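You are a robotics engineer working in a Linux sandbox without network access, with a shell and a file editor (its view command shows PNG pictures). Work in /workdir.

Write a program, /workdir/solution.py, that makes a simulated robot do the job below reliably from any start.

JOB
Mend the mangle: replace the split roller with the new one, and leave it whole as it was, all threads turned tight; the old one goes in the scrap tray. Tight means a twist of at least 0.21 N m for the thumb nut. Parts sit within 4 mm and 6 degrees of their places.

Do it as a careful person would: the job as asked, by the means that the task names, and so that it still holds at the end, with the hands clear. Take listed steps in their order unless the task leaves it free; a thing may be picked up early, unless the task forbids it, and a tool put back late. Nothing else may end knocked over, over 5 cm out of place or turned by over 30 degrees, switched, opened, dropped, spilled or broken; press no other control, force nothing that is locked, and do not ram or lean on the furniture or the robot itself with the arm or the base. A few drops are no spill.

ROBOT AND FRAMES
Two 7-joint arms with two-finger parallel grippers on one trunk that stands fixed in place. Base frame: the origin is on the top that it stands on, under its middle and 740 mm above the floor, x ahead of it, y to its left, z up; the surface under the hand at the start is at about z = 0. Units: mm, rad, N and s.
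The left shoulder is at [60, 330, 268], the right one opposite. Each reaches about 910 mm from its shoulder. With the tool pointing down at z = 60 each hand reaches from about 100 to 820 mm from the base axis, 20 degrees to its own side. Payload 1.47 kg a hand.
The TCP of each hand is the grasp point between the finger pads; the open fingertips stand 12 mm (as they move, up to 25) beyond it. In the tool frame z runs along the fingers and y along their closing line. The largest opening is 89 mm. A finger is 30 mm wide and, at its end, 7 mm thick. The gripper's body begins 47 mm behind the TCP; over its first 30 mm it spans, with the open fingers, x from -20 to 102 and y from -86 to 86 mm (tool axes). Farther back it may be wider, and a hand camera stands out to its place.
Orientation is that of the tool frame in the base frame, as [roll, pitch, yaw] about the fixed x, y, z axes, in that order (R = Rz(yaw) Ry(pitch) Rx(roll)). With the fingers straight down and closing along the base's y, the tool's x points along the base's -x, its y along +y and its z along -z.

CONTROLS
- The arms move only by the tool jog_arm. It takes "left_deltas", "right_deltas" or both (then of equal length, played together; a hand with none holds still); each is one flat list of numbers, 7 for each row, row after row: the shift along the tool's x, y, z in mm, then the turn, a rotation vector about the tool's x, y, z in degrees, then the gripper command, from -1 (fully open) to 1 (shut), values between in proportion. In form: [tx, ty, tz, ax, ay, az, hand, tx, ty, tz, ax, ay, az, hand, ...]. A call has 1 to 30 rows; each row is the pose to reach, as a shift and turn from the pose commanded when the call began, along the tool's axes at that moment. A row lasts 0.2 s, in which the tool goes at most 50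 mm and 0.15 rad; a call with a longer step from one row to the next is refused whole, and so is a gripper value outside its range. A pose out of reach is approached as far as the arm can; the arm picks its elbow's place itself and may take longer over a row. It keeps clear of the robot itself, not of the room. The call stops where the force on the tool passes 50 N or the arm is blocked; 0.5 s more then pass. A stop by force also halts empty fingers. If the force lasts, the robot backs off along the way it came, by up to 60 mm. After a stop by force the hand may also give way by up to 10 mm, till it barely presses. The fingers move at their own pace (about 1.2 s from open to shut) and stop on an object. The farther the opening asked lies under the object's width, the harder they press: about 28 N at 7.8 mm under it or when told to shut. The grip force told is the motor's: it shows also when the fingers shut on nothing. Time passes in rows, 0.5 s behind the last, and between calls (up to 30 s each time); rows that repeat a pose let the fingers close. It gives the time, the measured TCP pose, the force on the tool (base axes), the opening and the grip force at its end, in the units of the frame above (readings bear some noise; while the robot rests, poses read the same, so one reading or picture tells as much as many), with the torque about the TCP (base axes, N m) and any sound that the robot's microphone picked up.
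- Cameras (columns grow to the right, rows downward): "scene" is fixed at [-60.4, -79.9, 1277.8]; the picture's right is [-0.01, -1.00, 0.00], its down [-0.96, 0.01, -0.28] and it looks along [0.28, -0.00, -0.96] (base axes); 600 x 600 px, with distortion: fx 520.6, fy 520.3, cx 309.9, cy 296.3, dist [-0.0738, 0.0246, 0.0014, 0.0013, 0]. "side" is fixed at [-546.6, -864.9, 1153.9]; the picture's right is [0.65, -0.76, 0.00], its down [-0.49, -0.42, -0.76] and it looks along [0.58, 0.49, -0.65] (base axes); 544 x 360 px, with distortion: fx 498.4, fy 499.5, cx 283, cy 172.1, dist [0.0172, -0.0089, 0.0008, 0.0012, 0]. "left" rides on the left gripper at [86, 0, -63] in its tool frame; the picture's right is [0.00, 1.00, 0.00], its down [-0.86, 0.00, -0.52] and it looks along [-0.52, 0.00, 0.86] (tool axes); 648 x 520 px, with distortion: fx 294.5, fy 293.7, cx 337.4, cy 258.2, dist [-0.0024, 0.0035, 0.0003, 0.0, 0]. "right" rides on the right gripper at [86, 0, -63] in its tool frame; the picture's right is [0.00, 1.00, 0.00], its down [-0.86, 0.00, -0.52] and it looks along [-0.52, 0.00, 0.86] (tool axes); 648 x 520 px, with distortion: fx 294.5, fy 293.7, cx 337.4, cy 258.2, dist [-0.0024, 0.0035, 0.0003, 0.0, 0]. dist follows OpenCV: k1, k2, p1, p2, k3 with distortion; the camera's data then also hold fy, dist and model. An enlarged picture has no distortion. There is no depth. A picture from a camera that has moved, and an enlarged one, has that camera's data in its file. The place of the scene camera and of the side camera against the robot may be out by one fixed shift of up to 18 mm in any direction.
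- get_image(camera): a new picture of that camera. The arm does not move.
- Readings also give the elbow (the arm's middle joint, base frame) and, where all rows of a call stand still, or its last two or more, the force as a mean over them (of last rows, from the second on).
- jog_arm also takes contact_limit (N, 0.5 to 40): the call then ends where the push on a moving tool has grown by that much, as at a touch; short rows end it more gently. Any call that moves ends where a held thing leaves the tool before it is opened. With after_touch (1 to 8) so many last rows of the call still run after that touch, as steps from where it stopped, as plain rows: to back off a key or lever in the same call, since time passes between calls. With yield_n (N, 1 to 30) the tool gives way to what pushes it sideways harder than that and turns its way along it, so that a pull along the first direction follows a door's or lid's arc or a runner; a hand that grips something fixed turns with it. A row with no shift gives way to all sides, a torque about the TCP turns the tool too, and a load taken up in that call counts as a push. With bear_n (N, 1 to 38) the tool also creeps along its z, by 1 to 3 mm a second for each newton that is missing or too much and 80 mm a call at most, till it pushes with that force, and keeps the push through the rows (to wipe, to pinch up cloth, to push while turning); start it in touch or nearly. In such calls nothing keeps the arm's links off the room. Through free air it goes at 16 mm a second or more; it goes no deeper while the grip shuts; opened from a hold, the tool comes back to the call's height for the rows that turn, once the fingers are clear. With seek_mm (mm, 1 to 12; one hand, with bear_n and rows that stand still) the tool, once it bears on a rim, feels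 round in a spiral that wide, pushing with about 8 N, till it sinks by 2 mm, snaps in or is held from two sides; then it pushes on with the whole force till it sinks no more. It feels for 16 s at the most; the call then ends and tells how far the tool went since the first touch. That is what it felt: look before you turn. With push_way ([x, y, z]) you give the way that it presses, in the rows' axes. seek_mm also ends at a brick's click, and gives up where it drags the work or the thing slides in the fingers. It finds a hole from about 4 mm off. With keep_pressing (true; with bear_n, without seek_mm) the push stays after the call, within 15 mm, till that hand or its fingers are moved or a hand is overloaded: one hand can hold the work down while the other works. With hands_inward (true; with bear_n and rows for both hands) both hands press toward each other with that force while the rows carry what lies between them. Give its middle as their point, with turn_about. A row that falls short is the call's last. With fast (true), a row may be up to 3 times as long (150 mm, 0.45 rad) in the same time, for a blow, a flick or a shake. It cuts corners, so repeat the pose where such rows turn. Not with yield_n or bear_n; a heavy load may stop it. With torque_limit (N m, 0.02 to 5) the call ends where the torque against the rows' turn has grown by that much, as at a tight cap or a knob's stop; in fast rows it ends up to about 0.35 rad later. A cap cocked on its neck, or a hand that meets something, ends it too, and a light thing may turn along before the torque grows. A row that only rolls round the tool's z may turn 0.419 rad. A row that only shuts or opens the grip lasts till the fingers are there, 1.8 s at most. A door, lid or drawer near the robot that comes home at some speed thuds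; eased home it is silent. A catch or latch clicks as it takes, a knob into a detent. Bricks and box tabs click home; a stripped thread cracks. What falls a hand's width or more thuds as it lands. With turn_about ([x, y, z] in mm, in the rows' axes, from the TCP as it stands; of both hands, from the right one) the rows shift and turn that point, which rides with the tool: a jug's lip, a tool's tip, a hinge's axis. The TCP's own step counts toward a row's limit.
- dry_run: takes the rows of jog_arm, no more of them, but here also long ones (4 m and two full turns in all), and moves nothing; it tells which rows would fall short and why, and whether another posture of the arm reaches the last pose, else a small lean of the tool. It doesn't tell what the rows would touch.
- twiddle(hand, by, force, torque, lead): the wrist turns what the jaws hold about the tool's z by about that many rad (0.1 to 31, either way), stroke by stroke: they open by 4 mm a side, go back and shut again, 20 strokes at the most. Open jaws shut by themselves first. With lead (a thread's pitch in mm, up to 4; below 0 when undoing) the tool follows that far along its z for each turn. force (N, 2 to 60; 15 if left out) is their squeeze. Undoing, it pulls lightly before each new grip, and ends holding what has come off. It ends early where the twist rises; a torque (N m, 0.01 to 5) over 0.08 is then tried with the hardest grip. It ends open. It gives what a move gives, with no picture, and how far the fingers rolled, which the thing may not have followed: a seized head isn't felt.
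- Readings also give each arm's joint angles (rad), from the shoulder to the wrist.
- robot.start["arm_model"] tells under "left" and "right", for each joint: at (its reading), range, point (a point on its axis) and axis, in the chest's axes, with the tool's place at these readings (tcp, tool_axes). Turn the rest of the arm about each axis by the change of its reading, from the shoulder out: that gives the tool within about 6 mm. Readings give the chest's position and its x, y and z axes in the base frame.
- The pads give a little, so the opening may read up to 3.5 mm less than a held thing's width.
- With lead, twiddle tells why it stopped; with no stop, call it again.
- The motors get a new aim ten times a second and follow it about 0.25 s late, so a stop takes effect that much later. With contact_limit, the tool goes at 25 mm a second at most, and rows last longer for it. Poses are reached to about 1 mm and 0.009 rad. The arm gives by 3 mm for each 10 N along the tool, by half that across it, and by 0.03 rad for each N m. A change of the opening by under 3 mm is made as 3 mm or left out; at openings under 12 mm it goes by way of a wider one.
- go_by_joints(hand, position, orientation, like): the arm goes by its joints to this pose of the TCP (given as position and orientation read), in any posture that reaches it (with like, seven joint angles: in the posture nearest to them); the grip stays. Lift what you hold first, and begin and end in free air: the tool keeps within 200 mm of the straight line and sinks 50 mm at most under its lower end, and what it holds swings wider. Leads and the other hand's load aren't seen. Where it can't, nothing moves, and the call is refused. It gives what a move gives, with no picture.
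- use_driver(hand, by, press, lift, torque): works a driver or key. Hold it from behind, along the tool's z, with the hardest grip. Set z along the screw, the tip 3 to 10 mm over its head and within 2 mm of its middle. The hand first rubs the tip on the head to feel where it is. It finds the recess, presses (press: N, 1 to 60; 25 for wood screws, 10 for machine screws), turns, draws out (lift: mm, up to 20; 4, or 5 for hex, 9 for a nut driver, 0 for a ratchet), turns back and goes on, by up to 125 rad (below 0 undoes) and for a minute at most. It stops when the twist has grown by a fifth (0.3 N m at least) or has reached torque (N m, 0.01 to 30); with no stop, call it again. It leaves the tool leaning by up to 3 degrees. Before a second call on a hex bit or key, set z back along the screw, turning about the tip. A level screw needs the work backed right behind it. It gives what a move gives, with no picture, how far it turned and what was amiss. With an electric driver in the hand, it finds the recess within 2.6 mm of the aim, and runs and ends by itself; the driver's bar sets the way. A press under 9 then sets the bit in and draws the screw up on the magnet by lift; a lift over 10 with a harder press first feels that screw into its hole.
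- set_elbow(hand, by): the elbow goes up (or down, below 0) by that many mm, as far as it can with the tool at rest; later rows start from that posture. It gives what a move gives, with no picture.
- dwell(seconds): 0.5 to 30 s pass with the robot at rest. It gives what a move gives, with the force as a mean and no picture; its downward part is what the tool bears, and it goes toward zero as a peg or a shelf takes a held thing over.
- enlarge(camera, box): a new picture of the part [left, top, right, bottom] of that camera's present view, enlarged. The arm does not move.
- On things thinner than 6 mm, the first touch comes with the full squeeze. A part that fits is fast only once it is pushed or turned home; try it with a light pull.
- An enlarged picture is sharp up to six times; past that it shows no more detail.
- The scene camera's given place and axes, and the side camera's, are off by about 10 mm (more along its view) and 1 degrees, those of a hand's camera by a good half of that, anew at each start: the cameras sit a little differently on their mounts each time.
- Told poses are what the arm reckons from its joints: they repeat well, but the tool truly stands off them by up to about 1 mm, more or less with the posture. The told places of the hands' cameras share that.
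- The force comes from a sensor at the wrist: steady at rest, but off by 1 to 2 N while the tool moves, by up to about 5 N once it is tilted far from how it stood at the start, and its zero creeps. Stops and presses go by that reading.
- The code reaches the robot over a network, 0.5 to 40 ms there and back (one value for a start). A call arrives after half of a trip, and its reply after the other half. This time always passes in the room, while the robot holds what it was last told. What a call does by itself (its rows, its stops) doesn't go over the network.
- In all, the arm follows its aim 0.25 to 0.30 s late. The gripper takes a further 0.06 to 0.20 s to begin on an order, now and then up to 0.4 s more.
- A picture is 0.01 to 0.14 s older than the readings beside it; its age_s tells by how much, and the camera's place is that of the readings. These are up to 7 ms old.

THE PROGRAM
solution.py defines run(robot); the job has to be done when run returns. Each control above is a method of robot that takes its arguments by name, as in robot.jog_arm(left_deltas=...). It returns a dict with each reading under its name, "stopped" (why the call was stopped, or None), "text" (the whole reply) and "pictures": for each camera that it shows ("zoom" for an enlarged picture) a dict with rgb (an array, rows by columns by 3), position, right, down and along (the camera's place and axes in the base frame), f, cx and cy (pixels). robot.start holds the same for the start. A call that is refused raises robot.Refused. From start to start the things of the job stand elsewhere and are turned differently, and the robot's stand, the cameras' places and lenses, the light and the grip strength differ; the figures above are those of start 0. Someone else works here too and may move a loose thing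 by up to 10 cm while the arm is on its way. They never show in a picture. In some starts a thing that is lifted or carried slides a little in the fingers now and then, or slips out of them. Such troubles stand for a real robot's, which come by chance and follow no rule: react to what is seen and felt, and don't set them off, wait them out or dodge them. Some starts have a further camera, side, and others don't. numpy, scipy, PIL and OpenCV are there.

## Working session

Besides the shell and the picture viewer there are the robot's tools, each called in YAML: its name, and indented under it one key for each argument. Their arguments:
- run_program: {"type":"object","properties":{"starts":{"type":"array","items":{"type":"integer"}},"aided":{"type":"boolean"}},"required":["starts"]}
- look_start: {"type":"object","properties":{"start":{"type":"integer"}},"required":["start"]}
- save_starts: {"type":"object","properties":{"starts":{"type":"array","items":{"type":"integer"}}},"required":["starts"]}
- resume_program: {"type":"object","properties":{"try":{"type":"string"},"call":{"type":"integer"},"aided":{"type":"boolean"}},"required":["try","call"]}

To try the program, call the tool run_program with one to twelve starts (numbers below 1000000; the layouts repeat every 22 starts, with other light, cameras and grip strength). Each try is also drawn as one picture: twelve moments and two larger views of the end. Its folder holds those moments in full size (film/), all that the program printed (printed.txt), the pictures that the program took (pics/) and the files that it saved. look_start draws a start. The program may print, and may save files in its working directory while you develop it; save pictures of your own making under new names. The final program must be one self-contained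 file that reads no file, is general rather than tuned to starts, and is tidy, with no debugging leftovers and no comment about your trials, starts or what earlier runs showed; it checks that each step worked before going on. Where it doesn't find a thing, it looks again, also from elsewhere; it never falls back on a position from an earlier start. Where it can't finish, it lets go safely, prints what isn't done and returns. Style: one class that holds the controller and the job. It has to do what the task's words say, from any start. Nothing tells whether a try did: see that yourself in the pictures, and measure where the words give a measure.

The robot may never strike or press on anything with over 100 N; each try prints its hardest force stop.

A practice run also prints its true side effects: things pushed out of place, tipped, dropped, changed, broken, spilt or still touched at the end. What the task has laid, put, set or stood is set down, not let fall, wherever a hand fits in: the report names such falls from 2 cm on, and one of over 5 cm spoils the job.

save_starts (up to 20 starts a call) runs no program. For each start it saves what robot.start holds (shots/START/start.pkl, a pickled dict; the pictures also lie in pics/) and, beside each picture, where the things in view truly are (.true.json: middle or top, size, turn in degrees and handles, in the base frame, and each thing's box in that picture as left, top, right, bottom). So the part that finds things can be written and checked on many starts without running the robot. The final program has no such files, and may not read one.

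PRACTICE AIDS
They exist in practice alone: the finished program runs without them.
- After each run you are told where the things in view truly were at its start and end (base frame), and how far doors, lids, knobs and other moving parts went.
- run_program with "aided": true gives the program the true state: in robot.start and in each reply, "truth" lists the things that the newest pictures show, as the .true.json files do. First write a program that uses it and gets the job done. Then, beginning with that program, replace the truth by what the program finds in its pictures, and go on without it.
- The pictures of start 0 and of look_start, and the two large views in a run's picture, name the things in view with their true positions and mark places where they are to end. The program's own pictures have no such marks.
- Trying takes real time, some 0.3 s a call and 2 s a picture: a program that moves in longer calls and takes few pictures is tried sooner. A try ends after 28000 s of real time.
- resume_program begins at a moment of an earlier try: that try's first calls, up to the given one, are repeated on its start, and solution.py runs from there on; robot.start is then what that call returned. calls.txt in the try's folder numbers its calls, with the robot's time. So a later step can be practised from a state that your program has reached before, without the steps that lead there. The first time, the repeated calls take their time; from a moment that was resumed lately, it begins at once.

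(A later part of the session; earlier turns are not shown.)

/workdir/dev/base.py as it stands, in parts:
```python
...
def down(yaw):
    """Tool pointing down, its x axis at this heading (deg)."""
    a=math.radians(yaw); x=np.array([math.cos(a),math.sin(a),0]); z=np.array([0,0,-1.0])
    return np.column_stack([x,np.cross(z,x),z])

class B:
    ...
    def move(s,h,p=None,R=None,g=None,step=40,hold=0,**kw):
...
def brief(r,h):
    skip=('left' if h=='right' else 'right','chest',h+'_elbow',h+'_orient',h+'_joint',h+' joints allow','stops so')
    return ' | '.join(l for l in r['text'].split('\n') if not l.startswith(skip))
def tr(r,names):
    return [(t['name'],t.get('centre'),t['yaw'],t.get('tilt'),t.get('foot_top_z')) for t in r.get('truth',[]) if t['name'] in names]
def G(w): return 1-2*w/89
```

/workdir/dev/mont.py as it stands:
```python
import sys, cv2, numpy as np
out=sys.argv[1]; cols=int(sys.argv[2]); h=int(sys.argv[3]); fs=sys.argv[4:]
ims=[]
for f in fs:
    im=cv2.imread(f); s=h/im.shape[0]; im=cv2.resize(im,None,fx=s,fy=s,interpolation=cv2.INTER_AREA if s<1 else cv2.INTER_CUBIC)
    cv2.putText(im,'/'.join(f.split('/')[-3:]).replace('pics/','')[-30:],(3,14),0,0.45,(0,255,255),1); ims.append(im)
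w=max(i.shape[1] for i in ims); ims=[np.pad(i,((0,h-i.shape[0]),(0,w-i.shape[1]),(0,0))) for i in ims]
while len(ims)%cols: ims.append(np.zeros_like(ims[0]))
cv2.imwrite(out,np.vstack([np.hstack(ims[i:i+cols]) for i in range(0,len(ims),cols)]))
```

View /workdir/pics/m.png

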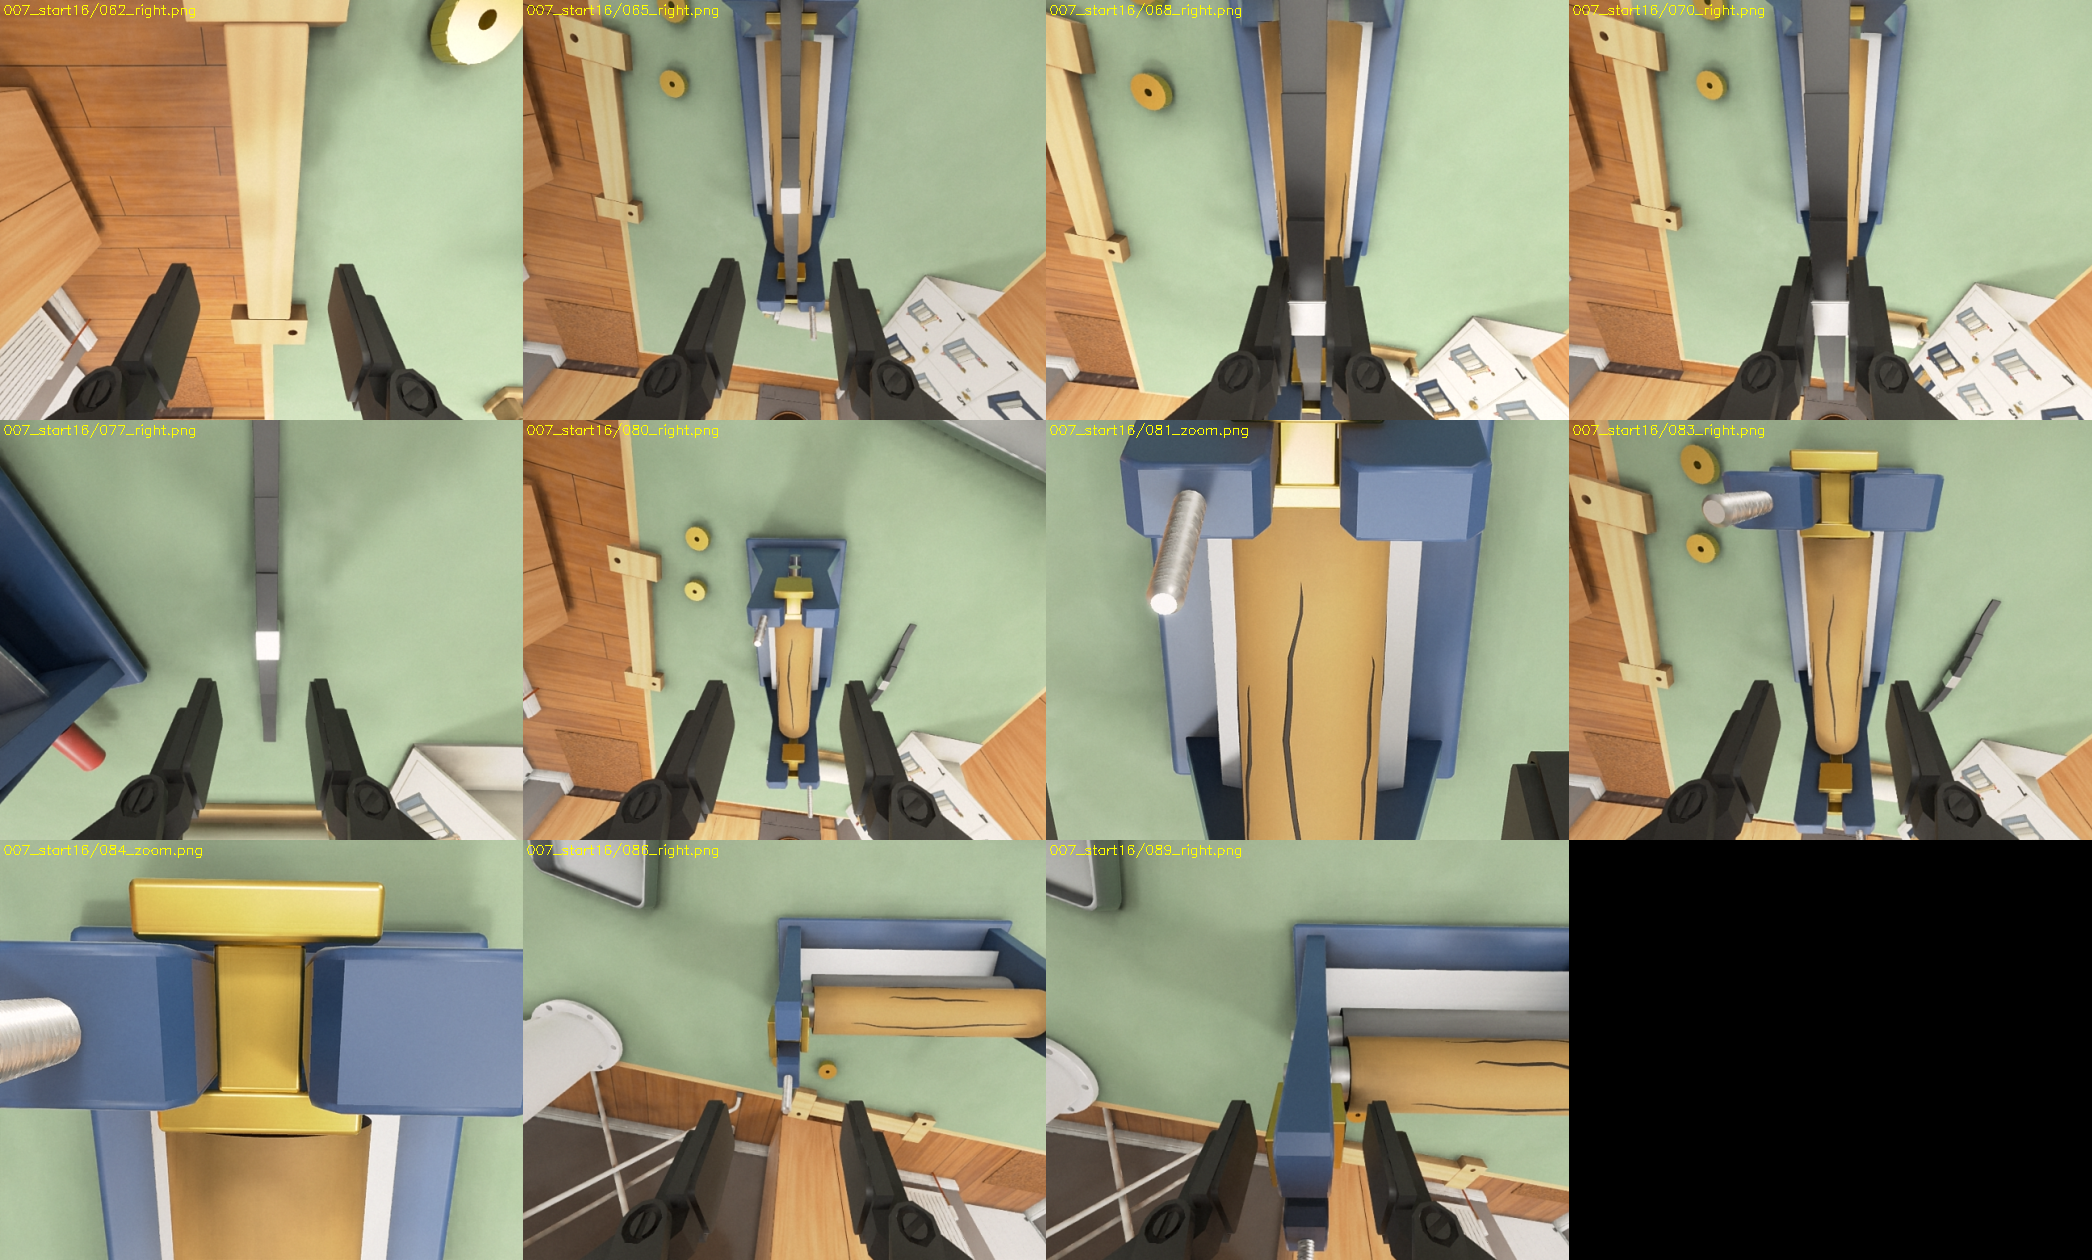

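```bash
cd /workdir; tail -1 runs/007_start16/calls.txt; cat dev/base.py > solution.py; cat >> solution.py <<'E'
def run(robot):
    b=B(robot); h='right'; b.g[h]=G(50)
    c=np.array([482.3,-113.7,0.]); a=math.radians(15); u=np.array([math.cos(a),math.sin(a),0]); v=np.array([-u[1],u[0],0]); z=np.array([0,0,1.])
    def pic(names):
        r=robot.get_image(camera=h); print(tr(r,names)); return r
    def setdown(x,y,zz,w):
        b.move(h,[x,y,zz+10])
        r=b.move(h,[x,y,zz-5],step=2,contact_limit=2)
        b.move(h,g=G(w),hold=1)
        b.move(h,[x,y,zz+60]); 
    b.move(h,c-u*120+z*190,down(105)); r=b.move(h,g=1); print(brief(r,h))
    r=b.move(h,c-u*120+z*290,step=10,hold=3); print(brief(r,h)); pic(['bearing block'])
    robot.enlarge(camera=h,box=[260,280,400,420])
    b.move(h,[370,30,290],down(180))
    setdown(370,30,56,50); pic(['bearing block'])
    robot.enlarge(camera=h,box=[270,220,400,350])
    b.move(h,[370,30,116],down(135)); pic(['bearing block'])
    robot.enlarge(camera=h,box=[270,220,400,350])
    b.move(h,[370,30,116],down(90)); pic(['bearing block'])
    robot.enlarge(camera=h,box=[270,220,400,350])
    b.move(h,[370,30,290])
    b.move(h,c+u*120+z*290,down(105)); 
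    b.move(h,c+u*120+z*190); r=b.move(h,g=1); print(brief(r,h))
    r=b.move(h,c+u*120+z*290,step=10,hold=3); print(brief(r,h)); pic(['bearing block'])
    b.move(h,[470,140,290],down(180))
    setdown(470,140,56,50); pic(['bearing block'])
    b.move(h,[470,140,290],g=G(70))
    b.move(h,c+z*290,down(195)); pic(['split roller'])
    b.move(h,c+z*140); r=b.move(h,g=1); print(brief(r,h)); pic(['split roller'])
    r=b.move(h,c+z*290,step=10,hold=3); print(brief(r,h)); pic(['split roller'])
E
```

```text
76 487.2 s get_image
```

resume_program:
  try: "007_start16"
  call: 76
  aided: true

```text
start 16: the program ran to its end; ended at 537 s after 38 calls; force stops 0; side effects: mg split is still touched; picture: runs/008_start16/film.png
truly, at the start (base frame, mm): mangle frame middle [482.0, -114.0, 117.0], turned 15.0 degrees; crank roller middle [512.0, -106.0, 64.0], turned 15.0 degrees; new roller middle [850.0, 50.0, 34.0], turned 90.0 degrees; bearing block middle [366.0, -144.0, 160.0], turned -165.0 degrees; bearing block middle [599.0, -84.0, 160.0], turned 15.0 degrees; leaf spring middle [482.0, -114.0, 190.0], turned 15.0 degrees; top bar middle [482.0, -114.0, 210.0], turned 15.0 degrees; thumb nut middle [371.0, -164.0, 227.0], turned 15.0 degrees; thumb nut middle [593.0, -64.0, 227.0], turned 15.0 degrees; split roller middle [482.0, -114.0, 129.0], turned 15.0 degrees; scrap top [143.0, 45.0, 4.0], turned -5.0 degrees
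truly, at the end (base frame, mm): mangle frame middle [482.0, -114.0, 117.0], turned 15.0 degrees; crank roller middle [512.0, -106.0, 64.0], turned 15.0 degrees; new roller middle [850.0, 50.0, 34.0], turned 90.0 degrees; bearing block middle [369.0, 30.0, 26.0], turned -90.0 degrees; bearing block middle [471.0, 141.0, 26.0], turned 90.0 degrees; leaf spring middle [559.0, 80.0, 11.0], turned 0.0 degrees; top bar middle [561.0, -369.0, 8.0], turned 0.0 degrees; thumb nut middle [381.0, -279.0, 9.0], turned -4.0 degrees; thumb nut middle [460.0, -279.0, 9.0], turned -3.0 degrees; split roller middle [482.0, -114.0, 278.0], turned 15.0 degrees; scrap top [143.0, 45.0, 4.0], turned -5.0 degrees
-165.0, 0, [234.0, 286.0]), ('bearing block', [599.0, -84.0, 160.0], 15.0, 0, [134.0, 186.0])]
move right [370.  30.  51.] -> t: 499.6 | right_position: [370.7, 30.2, 55.7] | right_force: [0.4, -0.2, -0.1] | right_ft_torque: [0.02, 0.06, -0.01] | right_width: 29.2 | right_finger_force: 27.6 | stopped in row 8 (right hand): the force on the tool changed by as much as was asked; the commanded pose now lies on the row's line, as far along as the tool got
[('bearing block', [369.0, 30.0, 26.0], -90.0, 0, [0.0, 52.0]), ('bearing block', [599.0, -84.0, 160.0], 15.0, 0, [134.0, 186.0])]
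[('bearing block', [369.0, 30.0, 26.0], -90.0, 0, [0.0, 52.0]), ('bearing block', [599.0, -84.0, 160.0], 15.0, 0, [134.0, 186.0])]
[('bearing block', [369.0, 30.0, 26.0], -90.0, 0, [0.0, 52.0]), ('bearing block', [599.0, -84.0, 160.0], 15.0, 0, [134.0, 186.0])]
t: 512.7 | right_position: [598.3, -83.6, 189.7] | right_force: [2.8, 0.4, 0.3] | right_mean force: [1.64, 0.13, 0.13] | right_ft_torque: [0.09, -0.02, -0.03] | right_width: 29.2 | right_finger_force: 27.4
t: 515.9 | right_position: [598.1, -83.9, 289.4] | right_force: [0.4, 0.2, -1.6] | right_mean force: [0.17, 0.05, -1.38] | right_ft_torque: [-0.02, 0.07, -0.01] | right_width: 29.2 | right_finger_force: 27.6
[('bearing block', [369.0, 30.0, 26.0], -90.0, 0, [0.0, 52.0]), ('bearing block', [598.0, -85.0, 260.0], 15.0, 1, [234.0, 287.0])]
move right [470. 140.  51.] -> t: 522.7 | right_position: [470.2, 139.7, 55.2] | right_force: [0.3, 0.0, -0.1] | right_ft_torque: [0.0, 0.07, 0.0] | right_width: 29.2 | right_finger_force: 27.9 | stopped in row 8 (right hand): the force on the tool changed by as much as was asked; the commanded pose now lies on the row's line, as far along as the tool got
[('bearing block', [369.0, 30.0, 26.0], -90.0, 0, [0.0, 52.0]), ('bearing block', [471.0, 141.0, 26.0], 90.0, 0, [0.0, 52.0])]
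[('split roller', [482.0, -114.0, 129.0], 15.0, 0, [107.0, 151.0])]
t: 532.4 | right_position: [481.7, -114.3, 139.5] | right_force: [0.3, 0.0, 0.5] | right_mean force: [0.25, -0.16, 0.29] | right_ft_torque: [-0.01, 0.05, -0.01] | right_width: 43.7 | right_finger_force: 27.7
[('split roller', [482.0, -114.0, 129.0], 15.0, 0, [107.0, 150.0])]
t: 536.6 | right_position: [482.3, -114.6, 288.7] | right_force: [0.3, 0.1, -6.1] | right_mean force: [0.27, 0.07, -5.94] | right_ft_torque: [-0.02, 0.06, -0.01] | right_width: 43.7 | right_finger_force: 26.7
[('split roller', [482.0, -114.0, 278.0], 15.0, 1, [254.0, 301.0])]
```

```bash
cd /workdir; P=runs/008_start16/pics; cut -c1-260 runs/008_start16/printed.txt | head -12; ls $P/*.png | xargs -n1 basename | tr '\n' ' '; python3 dev/mont.py pics/m.png 4 420 $(ls $P/*.png | tail -13 | sed '9d')
```

```text
t: 489.4 | right_position: [366.4, -144.6, 190.1] | right_force: [0.2, -0.1, 0.2] | right_mean force: [0.18, -0.03, 0.17] | right_ft_torque: [0.0, 0.01, -0.01] | right_width: 29.2 | right_finger_force: 28.3
t: 492.5 | right_position: [366.0, -144.6, 289.7] | right_force: [0.1, 0.1, -1.4] | right_mean force: [0.1, 0.05, -1.28] | right_ft_torque: [-0.02, 0.03, -0.02] | right_width: 29.2 | right_finger_force: 27.6
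[('bearing block', [366.0, -144.0, 260.0], -165.0, 0, [234.0, 286.0]), ('bearing block', [599.0, -84.0, 160.0], 15.0, 0, [134.0, 186.0])]
move right [370.  30.  51.] -> t: 499.6 | right_position: [370.7, 30.2, 55.7] | right_force: [0.4, -0.2, -0.1] | right_ft_torque: [0.02, 0.06, -0.01] | right_width: 29.2 | right_finger_force: 27.6 | stopped in row 8 (right hand): the force on the tool changed 
[('bearing block', [369.0, 30.0, 26.0], -90.0, 0, [0.0, 52.0]), ('bearing block', [599.0, -84.0, 160.0], 15.0, 0, [134.0, 186.0])]
[('bearing block', [369.0, 30.0, 26.0], -90.0, 0, [0.0, 52.0]), ('bearing block', [599.0, -84.0, 160.0], 15.0, 0, [134.0, 186.0])]
[('bearing block', [369.0, 30.0, 26.0], -90.0, 0, [0.0, 52.0]), ('bearing block', [599.0, -84.0, 160.0], 15.0, 0, [134.0, 186.0])]
t: 512.7 | right_position: [598.3, -83.6, 189.7] | right_force: [2.8, 0.4, 0.3] | right_mean force: [1.64, 0.13, 0.13] | right_ft_torque: [0.09, -0.02, -0.03] | right_width: 29.2 | right_finger_force: 27.4
t: 515.9 | right_position: [598.1, -83.9, 289.4] | right_force: [0.4, 0.2, -1.6] | right_mean force: [0.17, 0.05, -1.38] | right_ft_torque: [-0.02, 0.07, -0.01] | right_width: 29.2 | right_finger_force: 27.6
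[('bearing block', [369.0, 30.0, 26.0], -90.0, 0, [0.0, 52.0]), ('bearing block', [598.0, -85.0, 260.0], 15.0, 1, [234.0, 287.0])]
move right [470. 140.  51.] -> t: 522.7 | right_position: [470.2, 139.7, 55.2] | right_force: [0.3, 0.0, -0.1] | right_ft_torque: [0.0, 0.07, 0.0] | right_width: 29.2 | right_finger_force: 27.9 | stopped in row 8 (right hand): the force on the tool changed by 
[('bearing block', [369.0, 30.0, 26.0], -90.0, 0, [0.0, 52.0]), ('bearing block', [471.0, 141.0, 26.0], 90.0, 0, [0.0, 52.0])]
091_right.png 095_right.png 096_zoom.png 102_right.png 103_zoom.png 105_right.png 106_zoom.png 108_right.png 109_zoom.png 116_right.png 122_right.png 125_right.png 128_right.png 130_right.png 
```

View /workdir/pics/m.png

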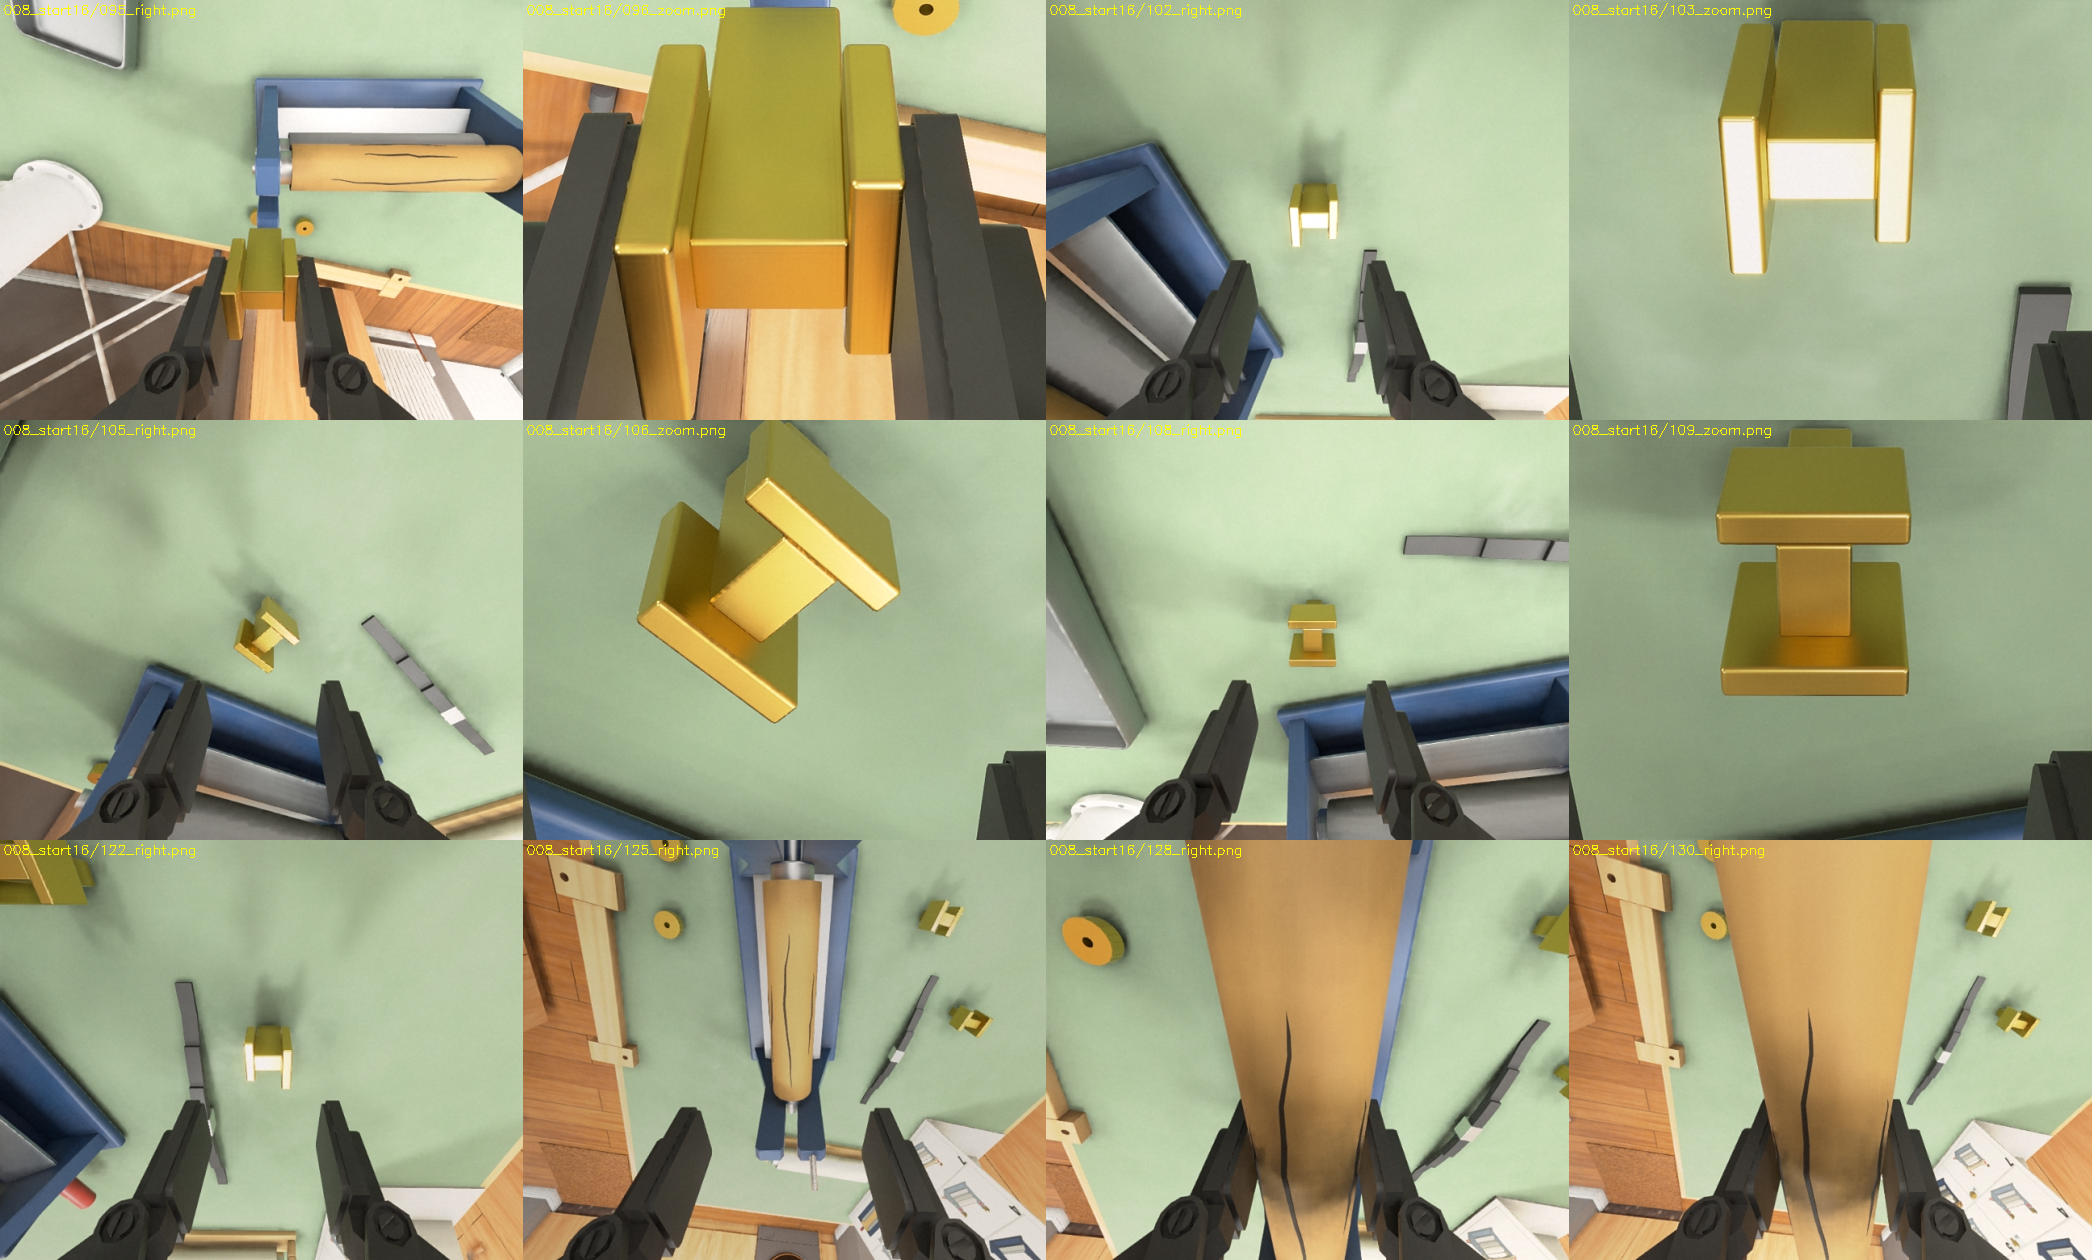

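```bash
cd /workdir; cat > dev/reach.py <<'E'
import pickle, json, glob, numpy as np
def truth(i):
    T={}
    for f in glob.glob(f'/workdir/shots/{i}/pics/*.true.json'):
        for t in json.load(open(f))['things']:
            T[(t['name'],tuple(t.get('centre',t.get('top'))))]=t
    return list(T.values())
if __name__=='__main__':
  for i in range(22):
    T=truth(i); s=''
    for n in ('thumb nut','mangle frame','new roller','scrap'):
        for t in T:
            if t['name']==n:
                c=t.get('centre',t.get('top')); s+=' %s L%3d R%3d P%3d |'%(n[-5:],np.hypot(c[0]-60,c[1]-330),np.hypot(c[0]-60,c[1]+330),np.hypot(c[0],c[1]))
    print('%2d'%i,s, [(t['name'][-6:],t['centre'][:2],t['yaw'],t['tilt'],t['foot_top_z']) for t in T if t['name'] in('new roller',) and t['centre'][2]!=34])
E
python3 dev/reach.py
cat dev/base.py > solution.py; cat >> solution.py <<'E'
def run(robot):
    import time
    b=B(robot); T=robot.start['truth']
    f=[t for t in T if t['name']=='mangle frame'][0]
    c=np.array(f['centre'])*[1,1,0]; A=f['yaw']; a=math.radians(A); u=np.array([math.cos(a),math.sin(a),0]); v=np.array([-u[1],u[0],0]); z=np.array([0,0,1.])
    def dry(h,poses):
        p0,R0=b.cmd[h]; rows=[]
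        for p,R in poses: rows+= [*(R0.T@(p-p0)),*np.degrees(Rot.from_matrix(R0.T@R).as_rotvec()),-1]
        t=time.time(); r=robot.dry_run(**{h+'_deltas':[float(x) for x in rows]}); r['dt']=time.time()-t
        return r
    first=True
    for name,q,zz,yaws in (('nutA',c+120*u+20*v,246,(0,90,180,270)),('nutB',c-120*u-20*v,246,(0,90,180,270)),('mid',c,140,(0,180)),('blkA',c+120*u,190,(90,270)),('blkB',c-120*u,190,(90,270))):
        for h in ('left','right'):
            if np.linalg.norm(q[:2]-[60,330 if h=='left' else -330])>740: continue
            for y in yaws:
                r=dry(h,[(q+z*330,down(A+y)),(q+z*zz,down(A+y))])
                if first: print(r); first=False
                print(name,h,round((A+y)%360),'%.1f'%r['dt'],r['text'].replace('\n',' | ')[:330])
E
```

```text
 0  b nut L182 R491 P199 | b nut L425 R277 P195 | frame L304 R380 P155 | oller L768 R250 P500 | scrap L287 R756 P506 | []
 1  b nut L144 R706 P414 | b nut L292 R506 P301 | frame L196 R601 P340 | oller L598 R235 P356 | scrap L361 R901 P634 | [('roller', [273.0, -229.0], -72.0, 0, [8.0, 52.0])]
 2  b nut L171 R717 P432 | b nut L264 R483 P257 | frame L186 R599 P334 | oller L648 R300 P430 | scrap L337 R859 P598 | []
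 3  b nut L239 R473 P224 | b nut L466 R251 P225 | frame L350 R358 P190 | oller L674 R241 P424 | scrap L261 R782 P514 | []
 4  b nut L182 R515 P236 | b nut L416 R296 P202 | frame L298 R401 P183 | oller L674 R241 P424 | scrap L255 R798 P523 | []
 5  b nut L216 R458 P176 | b nut L459 R271 P235 | frame L337 R356 P168 | oller L782 R189 P487 | scrap L258 R685 P440 | [('roller', [216.0, -437.0], 83.0, 4, [-3.0, 62.0])]
 6  b nut L519 R300 P320 | b nut L560 R541 P501 | frame L527 R421 P403 | oller L864 R848 P850 | scrap L291 R389 P151 | [('roller', [850.0, -21.0], 160.0, 0, [8.0, 52.0])]
 7  b nut L323 R346 P117 | b nut L561 R202 P304 | frame L441 R256 P195 | oller L821 R220 P526 | scrap L285 R666 P437 | [('roller', [226.0, -475.0], -69.0, 0, [8.0, 52.0])]
 8  b nut L255 R424 P163 | b nut L498 R239 P256 | frame L377 R322 P178 | oller L739 R290 P494 | scrap L307 R736 P499 | []
 9  b nut L261 R416 P157 | b nut L505 R238 P263 | frame L383 R317 P180 | oller L768 R250 P500 | scrap L234 R707 P447 | []
10  b nut L524 R331 P343 | b nut L673 R547 P576 | frame L591 R435 P458 | oller L849 R800 P816 | scrap L287 R405 P176 | []
11  b nut L236 R573 P333 | b nut L383 R332 P199 | frame L294 R453 P246 | oller L648 R300 P430 | scrap L355 R898 P630 | []
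12  b nut L493 R345 P325 | b nut L603 R572 P546 | frame L537 R456 P433 | oller L838 R876 P851 | scrap L304 R398 P186 | []
13  b nut L265 R499 P276 | b nut L444 R258 P201 | frame L344 R379 P208 | oller L648 R300 P430 | scrap L315 R856 P587 | []
14  b nut L255 R425 P167 | b nut L499 R250 P265 | frame L377 R327 P185 | oller L768 R250 P500 | scrap L242 R737 P474 | []
15  b nut L327 R347 P130 | b nut L564 R229 P321 | frame L445 R267 P212 | oller L768 R250 P500 | scrap L260 R740 P483 | []
16  b nut L583 R352 P405 | b nut L662 R595 P596 | frame L612 R474 P495 | oller L838 R876 P851 | scrap L296 R384 P149 | []
17  b nut L162 R572 P294 | b nut L363 R334 P173 | frame L253 R453 P209 | oller L674 R241 P424 | scrap L281 R816 P546 | []
18  b nut L324 R357 P147 | b nut L568 R202 P311 | frame L446 R264 P211 | oller L810 R218 P517 | scrap L259 R648 P411 | [('roller', [235.0, -461.0], -94.0, 4, [-3.0, 61.0])]
19  b nut L336 R340 P134 | b nut L575 R223 P328 | frame L454 R260 P218 | oller L864 R294 P583 | scrap L274 R601 P378 | []
20  b nut L228 R480 P225 | b nut L457 R256 P219 | frame L340 R365 P185 | oller L768 R250 P500 | scrap L257 R656 P416 | []
21  b nut L211 R472 P195 | b nut L453 R274 P230 | frame L332 R366 P175 | oller L674 R241 P424 | scrap L265 R820 P542 | []
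```

run_program:
  starts: [1,7,0,2]
  aided: true

```text
start 1: the program ran to its end; ended at 0 s after 28 calls; force stops 0; side effects: none; picture: runs/009_start1/film.png
truly, at the start (base frame, mm): mangle frame middle [237.0, 245.0, 117.0], turned -83.0 degrees; crank roller middle [241.0, 215.0, 64.0], turned -83.0 degrees; new roller middle [273.0, -229.0, 30.0], turned -72.0 degrees; bearing block middle [222.0, 364.0, 160.0], turned 97.0 degrees; bearing block middle [253.0, 126.0, 160.0], turned -83.0 degrees; leaf spring middle [237.0, 245.0, 190.0], turned -83.0 degrees; top bar middle [237.0, 245.0, 210.0], turned -83.0 degrees; thumb nut middle [201.0, 362.0, 227.0], turned -83.0 degrees; thumb nut middle [273.0, 129.0, 227.0], turned -83.0 degrees; split roller middle [237.0, 245.0, 129.0], turned -83.0 degrees; scrap top [370.0, 516.0, 4.0], turned -97.0 degrees
truly, at the end (base frame, mm): mangle frame middle [237.0, 245.0, 117.0], turned -83.0 degrees; crank roller middle [241.0, 215.0, 64.0], turned -83.0 degrees; new roller middle [273.0, -229.0, 30.0], turned -72.0 degrees; bearing block middle [222.0, 364.0, 160.0], turned 97.0 degrees; bearing block middle [253.0, 126.0, 160.0], turned -83.0 degrees; leaf spring middle [237.0, 245.0, 190.0], turned -83.0 degrees; top bar middle [237.0, 245.0, 210.0], turned -83.0 degrees; thumb nut middle [201.0, 362.0, 227.0], turned -83.0 degrees; thumb nut middle [273.0, 129.0, 227.0], turned -83.0 degrees; split roller middle [237.0, 245.0, 129.0], turned -83.0 degrees; scrap top [370.0, 516.0, 4.0], turned -97.0 degrees
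ery row is in reach
nutB left 277 1.3 left hand would fall short: row 2 (row 2: the arm would meet the robot's body; short by 81.0 mm and 0.0 rad; another posture of the arm reaches the last pose)
nutB left 7 0.2 every row is in reach
nutB left 97 0.2 every row is in reach
nutB left 187 0.9 every row is in reach
nutB right 277 1.3 right hand would fall short: row 1, 2 (row 1: joint 7 at its end (1 is at the shoulder); short by 94.0 mm and 0.401 rad; no clear posture reaches the last pose from here)
nutB right 7 1.8 right hand would fall short: row 1, 2 (row 1: the arm is stretched; short by 92.0 mm and 0.698 rad; no clear posture reaches the last pose from here)
nutB right 97 1.6 right hand would fall short: row 1, 2 (row 1: the arm is stretched; short by 94.0 mm and 0.349 rad; no clear posture reaches the last pose from here)
nutB right 187 1.2 right hand would fall short: row 1, 2 (row 1: the arm is stretched; short by 93.0 mm and 0.035 rad; no clear posture reaches the last pose from here)
mid left 277 1.5 left hand would fall short: row 2 (row 2: the arm would meet the robot's body; short by 151.0 mm and 0.0 rad; another posture of the arm reaches the last pose)
mid left 97 0.2 every row is in reach
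mid right 277 1.6 right hand would fall short: row 2 (row 2: the arm would meet the other arm; short by 190.0 mm and 0.0 rad; another posture of the arm reaches the last pose)
mid right 97 1.1 right hand would fall short: row 2 (row 2: the arm would meet the other arm; short by 189.0 mm and 0.0 rad; another posture of the arm reaches the last pose)
blkA left 7 0.2 every row is in reach
blkA left 187 0.7 left hand would fall short: row 2 (row 2: the arm would meet the robot's body; short by 88.0 mm and 0.0 rad; another posture of the arm reaches the last pose)
blkA right 7 0.2 every row is in reach
blkA right 187 0.2 every row is in reach
blkB left 7 0.2 every row is in reach
blkB left 187 1.0 left hand would fall short: row 2 (row 2: the arm would meet the robot's body; short by 20.0 mm and 0.0 rad; no clear posture reaches the last pose from here; it does with the tool turned by [-0.209, 0.157, 0.0] rad about the base axes)
blkB right 7 1.9 right hand would fall short: row 1, 2 (row 1: the arm is stretched; short by 101.0 mm and 0.768 rad; no clear posture reaches the last pose from here)
blkB right 187 1.1 right hand would fall short: row 1, 2 (row 1: the arm is stretched; short by 102.0 mm and 0.035 rad; no clear posture reaches the last pose from here)

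start 7: the program ran to its end; ended at 1 s after 28 calls; force stops 0; side effects: none; picture: runs/009_start7/film.png
truly, at the start (base frame, mm): mangle frame middle [169.0, -98.0, 117.0], turned -74.0 degrees; crank roller middle [177.0, -128.0, 64.0], turned -74.0 degrees; new roller middle [226.0, -475.0, 30.0], turned -69.0 degrees; bearing block middle [137.0, 18.0, 160.0], turned 106.0 degrees; bearing block middle [201.0, -214.0, 160.0], turned -74.0 degrees; leaf spring middle [169.0, -98.0, 190.0], turned -74.0 degrees; top bar middle [169.0, -98.0, 210.0], turned -74.0 degrees; thumb nut middle [117.0, 12.0, 227.0], turned -74.0 degrees; thumb nut middle [222.0, -208.0, 227.0], turned -74.0 degrees; split roller middle [169.0, -98.0, 129.0], turned -74.0 degrees; scrap top [340.0, 275.0, 4.0], turned -73.0 degrees; mangle leaflet middle [564.0, -550.0, 133.0], turned -90.0 degrees; roller rest middle [300.0, -500.0, 19.0], turned -90.0 degrees
truly, at the end (base frame, mm): mangle frame middle [169.0, -98.0, 117.0], turned -74.0 degrees; crank roller middle [177.0, -128.0, 64.0], turned -74.0 degrees; new roller middle [226.0, -475.0, 30.0], turned -69.0 degrees; bearing block middle [137.0, 18.0, 160.0], turned 106.0 degrees; bearing block middle [201.0, -214.0, 160.0], turned -74.0 degrees; leaf spring middle [169.0, -98.0, 190.0], turned -74.0 degrees; top bar middle [169.0, -98.0, 210.0], turned -74.0 degrees; thumb nut middle [117.0, 12.0, 227.0], turned -74.0 degrees; thumb nut middle [222.0, -208.0, 227.0], turned -74.0 degrees; split roller middle [169.0, -98.0, 129.0], turned -74.0 degrees; scrap top [340.0, 275.0, 4.0], turned -73.0 degrees; mangle leaflet middle [564.0, -550.0, 133.0], turned -90.0 degrees; roller rest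 middle [300.0, -500.0, 19.0], turned -90.0 degrees
her posture of the arm reaches the last pose)
nutB left 106 0.2 every row is in reach
nutB left 196 0.2 every row is in reach
nutB right 286 0.2 every row is in reach
nutB right 16 1.9 right hand would fall short: row 1, 2 (row 1: the arm would meet the other arm; short by 329.0 mm and 1.745 rad; another posture of the arm reaches the last pose)
nutB right 106 1.0 right hand would fall short: row 1, 2 (row 1: the arm would meet the robot's body; short by 188.0 mm and 0.454 rad; another posture of the arm reaches the last pose)
nutB right 196 1.3 right hand would fall short: row 1, 2 (row 1: the arm would meet the robot's body; short by 46.0 mm and 0.017 rad; another posture of the arm reaches the last pose)
mid left 286 0.2 every row is in reach
mid left 106 0.2 every row is in reach
mid right 286 0.2 every row is in reach
mid right 106 1.1 right hand would fall short: row 1, 2 (row 1: the arm would meet the robot's body; short by 90.0 mm and 0.279 rad; another posture of the arm reaches the last pose)
blkA left 16 1.1 left hand would fall short: row 1, 2 (row 1: joint 7 at its end (1 is at the shoulder); short by 75.0 mm and 0.96 rad; no clear posture reaches the last pose from here; it does with the tool turned by [-0.227, 0.122, 0.0] rad about the base axes)
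blkA left 196 1.0 left hand would fall short: row 1, 2 (row 1: the arm would meet the other arm; short by 27.0 mm and 0.035 rad; no clear posture reaches the last pose from here; it does with the tool turned by [-0.506, -0.14, 0.0] rad about the base axes)
blkA right 16 1.2 right hand would fall short: row 2 (row 2: joint 1, 2 at its end (1 is at the shoulder); short by 89.0 mm and 0.0 rad; another posture of the arm reaches the last pose)
blkA right 196 0.8 right hand would fall short: row 2 (row 2: the arm would meet the robot's body; short by 34.0 mm and 0.0 rad; another posture of the arm reaches the last pose)
blkB left 16 1.2 left hand would fall short: row 1, 2 (row 1: joint 1, 7 at its end (1 is at the shoulder); short by 49.0 mm and 0.733 rad; another posture of the arm reaches the last pose)
blkB left 196 0.2 every row is in reach
blkB right 16 2.2 right hand would fall short: row 1, 2 (row 1: the arm would meet the other arm; short by 333.0 mm and 1.763 rad; another posture of the arm reaches the last pose)
blkB right 196 0.8 right hand would fall short: row 1, 2 (row 1: the arm would meet the robot's body; short by 49.0 mm and 0.017 rad; another posture of the arm reaches the last pose)

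start 0: the program ran to its end; ended at 0 s after 28 calls; force stops 0; side effects: none; picture: runs/009_start0/film.png
truly, at the start (base frame, mm): mangle frame middle [151.0, 39.0, 117.0], turned -86.0 degrees; crank roller middle [153.0, 9.0, 64.0], turned -86.0 degrees; new roller middle [300.0, -400.0, 34.0], turned 0.0 degrees; bearing block middle [143.0, 159.0, 160.0], turned 94.0 degrees; bearing block middle [158.0, -80.0, 160.0], turned -86.0 degrees; leaf spring middle [151.0, 39.0, 190.0], turned -86.0 degrees; top bar middle [151.0, 39.0, 210.0], turned -86.0 degrees; thumb nut middle [122.0, 158.0, 227.0], turned -86.0 degrees; thumb nut middle [179.0, -79.0, 227.0], turned -86.0 degrees; split roller middle [151.0, 39.0, 129.0], turned -86.0 degrees; scrap top [345.0, 371.0, 4.0], turned -96.0 degrees
truly, at the end (base frame, mm): mangle frame middle [151.0, 39.0, 117.0], turned -86.0 degrees; crank roller middle [153.0, 9.0, 64.0], turned -86.0 degrees; new roller middle [300.0, -400.0, 34.0], turned 0.0 degrees; bearing block middle [143.0, 159.0, 160.0], turned 94.0 degrees; bearing block middle [158.0, -80.0, 160.0], turned -86.0 degrees; leaf spring middle [151.0, 39.0, 190.0], turned -86.0 degrees; top bar middle [151.0, 39.0, 210.0], turned -86.0 degrees; thumb nut middle [122.0, 158.0, 227.0], turned -86.0 degrees; thumb nut middle [179.0, -79.0, 227.0], turned -86.0 degrees; split roller middle [151.0, 39.0, 129.0], turned -86.0 degrees; scrap top [345.0, 371.0, 4.0], turned -96.0 degrees
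0], 'size': [278.0, 66.0, 16.0], 'yaw': -86.0, 'tilt': 0, 'foot_top_z': [202.0, 218.0]}, {'name': 'thumb nut', 'centre': [122.0, 158.0, 227.0], 'size': [30.0, 30.0, 17.0], 'yaw': -86.0, 'tilt': 0, 'foot_top_z': [218.0, 235.0]}, {'name': 'thumb nut', 'centre': [179.0, -79.0, 227.0], 'size': [30.0, 30.0, 17.0], 'yaw': -86.0, 'tilt': 0, 'foot_top_z': [218.0, 235.0]}, {'name': 'split roller', 'centre': [151.0, 39.0, 129.0], 'size': [272.0, 44.0, 44.0], 'yaw': -86.0, 'tilt': 0, 'foot_top_z': [107.0, 150.0]}, {'name': 'scrap', 'top': [345.0, 371.0, 4.0], 'size': [104.0, 304.0], 'yaw': -96.0}], 'pictures': {}, 'dt': 0.3539402484893799}
nutA left 274 0.4 every row is in reach
nutA left 4 1.6 left hand would fall short: row 1, 2 (row 1: joint 1, 7 at its end (1 is at the shoulder); short by 111.0 mm and 1.134 rad; another posture of the arm reaches the last pose)
nutA left 94 0.2 every row is in reach
nutA left 184 0.2 every row is in reach
nutA right 274 0.2 every row is in reach
nutA right 4 0.2 every row is in reach
nutA right 94 0.2 every row is in reach
nutA right 184 0.2 every row is in reach
nutB left 274 0.2 every row is in reach
nutB left 4 1.9 left hand would fall short: row 1, 2 (row 1: joint 1, 7 at its end (1 is at the shoulder); short by 54.0 mm and 0.593 rad; another posture of the arm reaches the last pose)
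nutB left 94 0.2 every row is in reach
nutB left 184 0.2 every row is in reach
nutB right 274 1.2 right hand would fall short: row 1, 2 (row 1: joint 1, 7 at its end (1 is at the shoulder); short by 20.0 mm and 0.07 rad; another posture of the arm reaches the last pose)
nutB right 4 0.2 every row is in reach
nutB right 94 0.2 every row is in reach
nutB right 184 0.2 every row is in reach
mid left 274 0.2 every row is in reach
mid left 94 0.2 every row is in reach
mid right 274 0.2 every row is in reach
mid right 94 0.2 every row is in reach
blkA left 4 1.4 left hand would fall short: row 1, 2 (row 1: joint 1, 7 at its end (1 is at the shoulder); short by 113.0 mm and 1.1 rad; another posture of the arm reaches the last pose)
blkA left 184 0.2 every row is in reach
blkA right 4 0.2 every row is in reach
blkA right 184 0.2 every row is in reach
blkB left 4 1.8 left hand would fall short: row 1, 2 (row 1: joint 1, 7 at its end (1 is at the shoulder); short by 54.0 mm and 0.646 rad; another posture of the arm reaches the last pose)
blkB left 184 0.2 every row is in reach
blkB right 4 0.2 every row is in reach
blkB right 184 0.2 every row is in reach

start 2: the program ran to its end; ended at 0 s after 28 calls; force stops 0; side effects: none; picture: runs/009_start2/film.png
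truly, at the start (base frame, mm): mangle frame middle [227.0, 246.0, 117.0], turned -100.0 degrees; crank roller middle [221.0, 215.0, 64.0], turned -100.0 degrees; new roller middle [350.0, -250.0, 34.0], turned 0.0 degrees; bearing block middle [247.0, 364.0, 160.0], turned 80.0 degrees; bearing block middle [206.0, 127.0, 160.0], turned -100.0 degrees; leaf spring middle [227.0, 246.0, 190.0], turned -100.0 degrees; top bar middle [227.0, 246.0, 210.0], turned -100.0 degrees; thumb nut middle [227.0, 368.0, 227.0], turned -100.0 degrees; thumb nut middle [226.0, 124.0, 227.0], turned -100.0 degrees; split roller middle [227.0, 246.0, 129.0], turned -100.0 degrees; scrap top [365.0, 474.0, 4.0], turned -91.0 degrees; scrap tray middle [365.0, 474.0, 15.0], turned -91.0 degrees
truly, at the end (base frame, mm): mangle frame middle [227.0, 246.0, 117.0], turned -100.0 degrees; crank roller middle [221.0, 215.0, 64.0], turned -100.0 degrees; new roller middle [350.0, -250.0, 34.0], turned 0.0 degrees; bearing block middle [247.0, 364.0, 160.0], turned 80.0 degrees; bearing block middle [206.0, 127.0, 160.0], turned -100.0 degrees; leaf spring middle [227.0, 246.0, 190.0], turned -100.0 degrees; top bar middle [227.0, 246.0, 210.0], turned -100.0 degrees; thumb nut middle [227.0, 368.0, 227.0], turned -100.0 degrees; thumb nut middle [226.0, 124.0, 227.0], turned -100.0 degrees; split roller middle [227.0, 246.0, 129.0], turned -100.0 degrees; scrap top [365.0, 474.0, 4.0], turned -91.0 degrees; scrap tray middle [365.0, 474.0, 15.0], turned -91.0 degrees
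der); short by 178.0 mm and 1.344 rad; no clear posture reaches the last pose from here; it does with the tool turned by [0.436, 0.297, 0.0] rad about the base axes)
nutB right 80 1.1 right hand would fall short: row 1, 2 (row 1: the arm is stretched; short by 112.0 mm and 0.489 rad; no clear posture reaches the last pose from here; it does with the tool turned by [0.436, 0.297, 0.0] rad about the base axes)
nutB right 170 1.0 right hand would fall short: row 1, 2 (row 1: the arm is stretched; short by 111.0 mm and 0.052 rad; no clear posture reaches the last pose from here; it does with the tool turned by [0.436, 0.297, 0.0] rad about the base axes)
mid left 260 1.4 left hand would fall short: row 2 (row 2: the arm would meet the robot's body; short by 154.0 mm and 0.0 rad; another posture of the arm reaches the last pose)
mid left 80 0.2 every row is in reach
mid right 260 1.0 right hand would fall short: row 1, 2 (row 1: the arm would meet the other arm; short by 23.0 mm and 0.105 rad; another posture of the arm reaches the last pose)
mid right 80 1.4 right hand would fall short: row 1, 2 (row 1: the arm would meet the other arm; short by 17.0 mm and 0.105 rad; no clear posture reaches the last pose from here; it does with the tool turned by [0.209, 0.157, 0.0] rad about the base axes)
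blkA left 350 1.3 left hand would fall short: row 1, 2 (row 1: the arm would meet the other arm; short by 57.0 mm and 0.384 rad; another posture of the arm reaches the last pose)
blkA left 170 0.2 every row is in reach
blkA right 350 1.3 right hand would fall short: row 1, 2 (row 1: joint 1, 7 at its end (1 is at the shoulder); short by 85.0 mm and 1.204 rad; another posture of the arm reaches the last pose)
blkA right 170 0.2 every row is in reach
blkB left 350 1.9 left hand would fall short: row 1, 2 (row 1: the arm would meet the robot's body; short by 74.0 mm and 0.96 rad; another posture of the arm reaches the last pose)
blkB left 170 0.2 every row is in reach
blkB right 350 1.4 right hand would fall short: row 1, 2 (row 1: joint 7 at its end (1 is at the shoulder); short by 178.0 mm and 1.361 rad; no clear posture reaches the last pose from here; it does with the tool turned by [0.262, -0.052, 0.0] rad about the base axes)
blkB right 170 1.3 right hand would fall short: row 1, 2 (row 1: the arm is stretched; short by 114.0 mm and 0.052 rad; no clear posture reaches the last pose from here; it does with the tool turned by [0.436, 0.297, 0.0] rad about the base axes)
```

```bash
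cd /workdir; cat > dev/util.py <<'E'
import pickle, json, glob, numpy as np, cv2
def start(i): return pickle.load(open(f'/workdir/shots/{i}/start.pkl','rb'))
def loadpic(path):
    d=json.load(open(path.replace('.png','.json')))
    d={k:(np.array(v,float) if isinstance(v,list) else v) for k,v in d.items()}
    d['rgb']=cv2.imread(path)[:,:,::-1].copy(); return d
def proj(p,X):
    R=np.array([p['right'],p['down'],p['along']]); Y=(np.atleast_2d(X)-p['position'])@R.T
    K=np.array([[p['f'],0,p['cx']],[0,p.get('fy',p['f']),p['cy']],[0,0,1]])
    return cv2.projectPoints(Y.astype(float),np.zeros(3),np.zeros(3),K,np.array(p.get('dist',np.zeros(5)),float))[0][:,0]
E
python3 - <<'E'
import sys; sys.path.insert(0,'/workdir/dev')
from util import *
ims=[]
for i,c in ((7,'scene'),(19,'scene'),(0,'side'),(5,'side'),(1,'scene'),(13,'side')):
    p=start(i)['pictures'][c]; im=p['rgb'].copy(); print(i,c,p['position'])
    s=600/im.shape[0] if c=='scene' else 1.5
    im=cv2.resize(im,None,fx=s,fy=s,interpolation=cv2.INTER_CUBIC)
    for x,col in ((0,(255,0,0)),(-100,(255,255,0)),(-200,(0,255,255))):
        for z in range(0,1100,100):
            q=proj(p,[x,0,z])[0]*s; cv2.circle(im,tuple(int(v) for v in q),2,col,-1)
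            if x==0: cv2.putText(im,str(z//100),(int(q[0])+3,int(q[1])),0,0.4,col)
    ims.append(np.pad(im[:,:700],((0,600-im.shape[0]),(0,max(0,700-im.shape[1])),(0,0))))
cv2.imwrite('/workdir/pics/m.png',np.vstack([np.hstack(ims[:3]),np.hstack(ims[3:])])[:,:,::-1])
E
```

```text
7 scene [-689.6 1124.5 1168.9]
19 scene [-397.   574.7 1219.6]
0 side [-546.6 -864.9 1153.9]
5 side [1150.8 -161.5  677.7]
1 scene [ -26.9 -473.9 1085.4]
13 side [ 892.3 -690.4  544.2]
```

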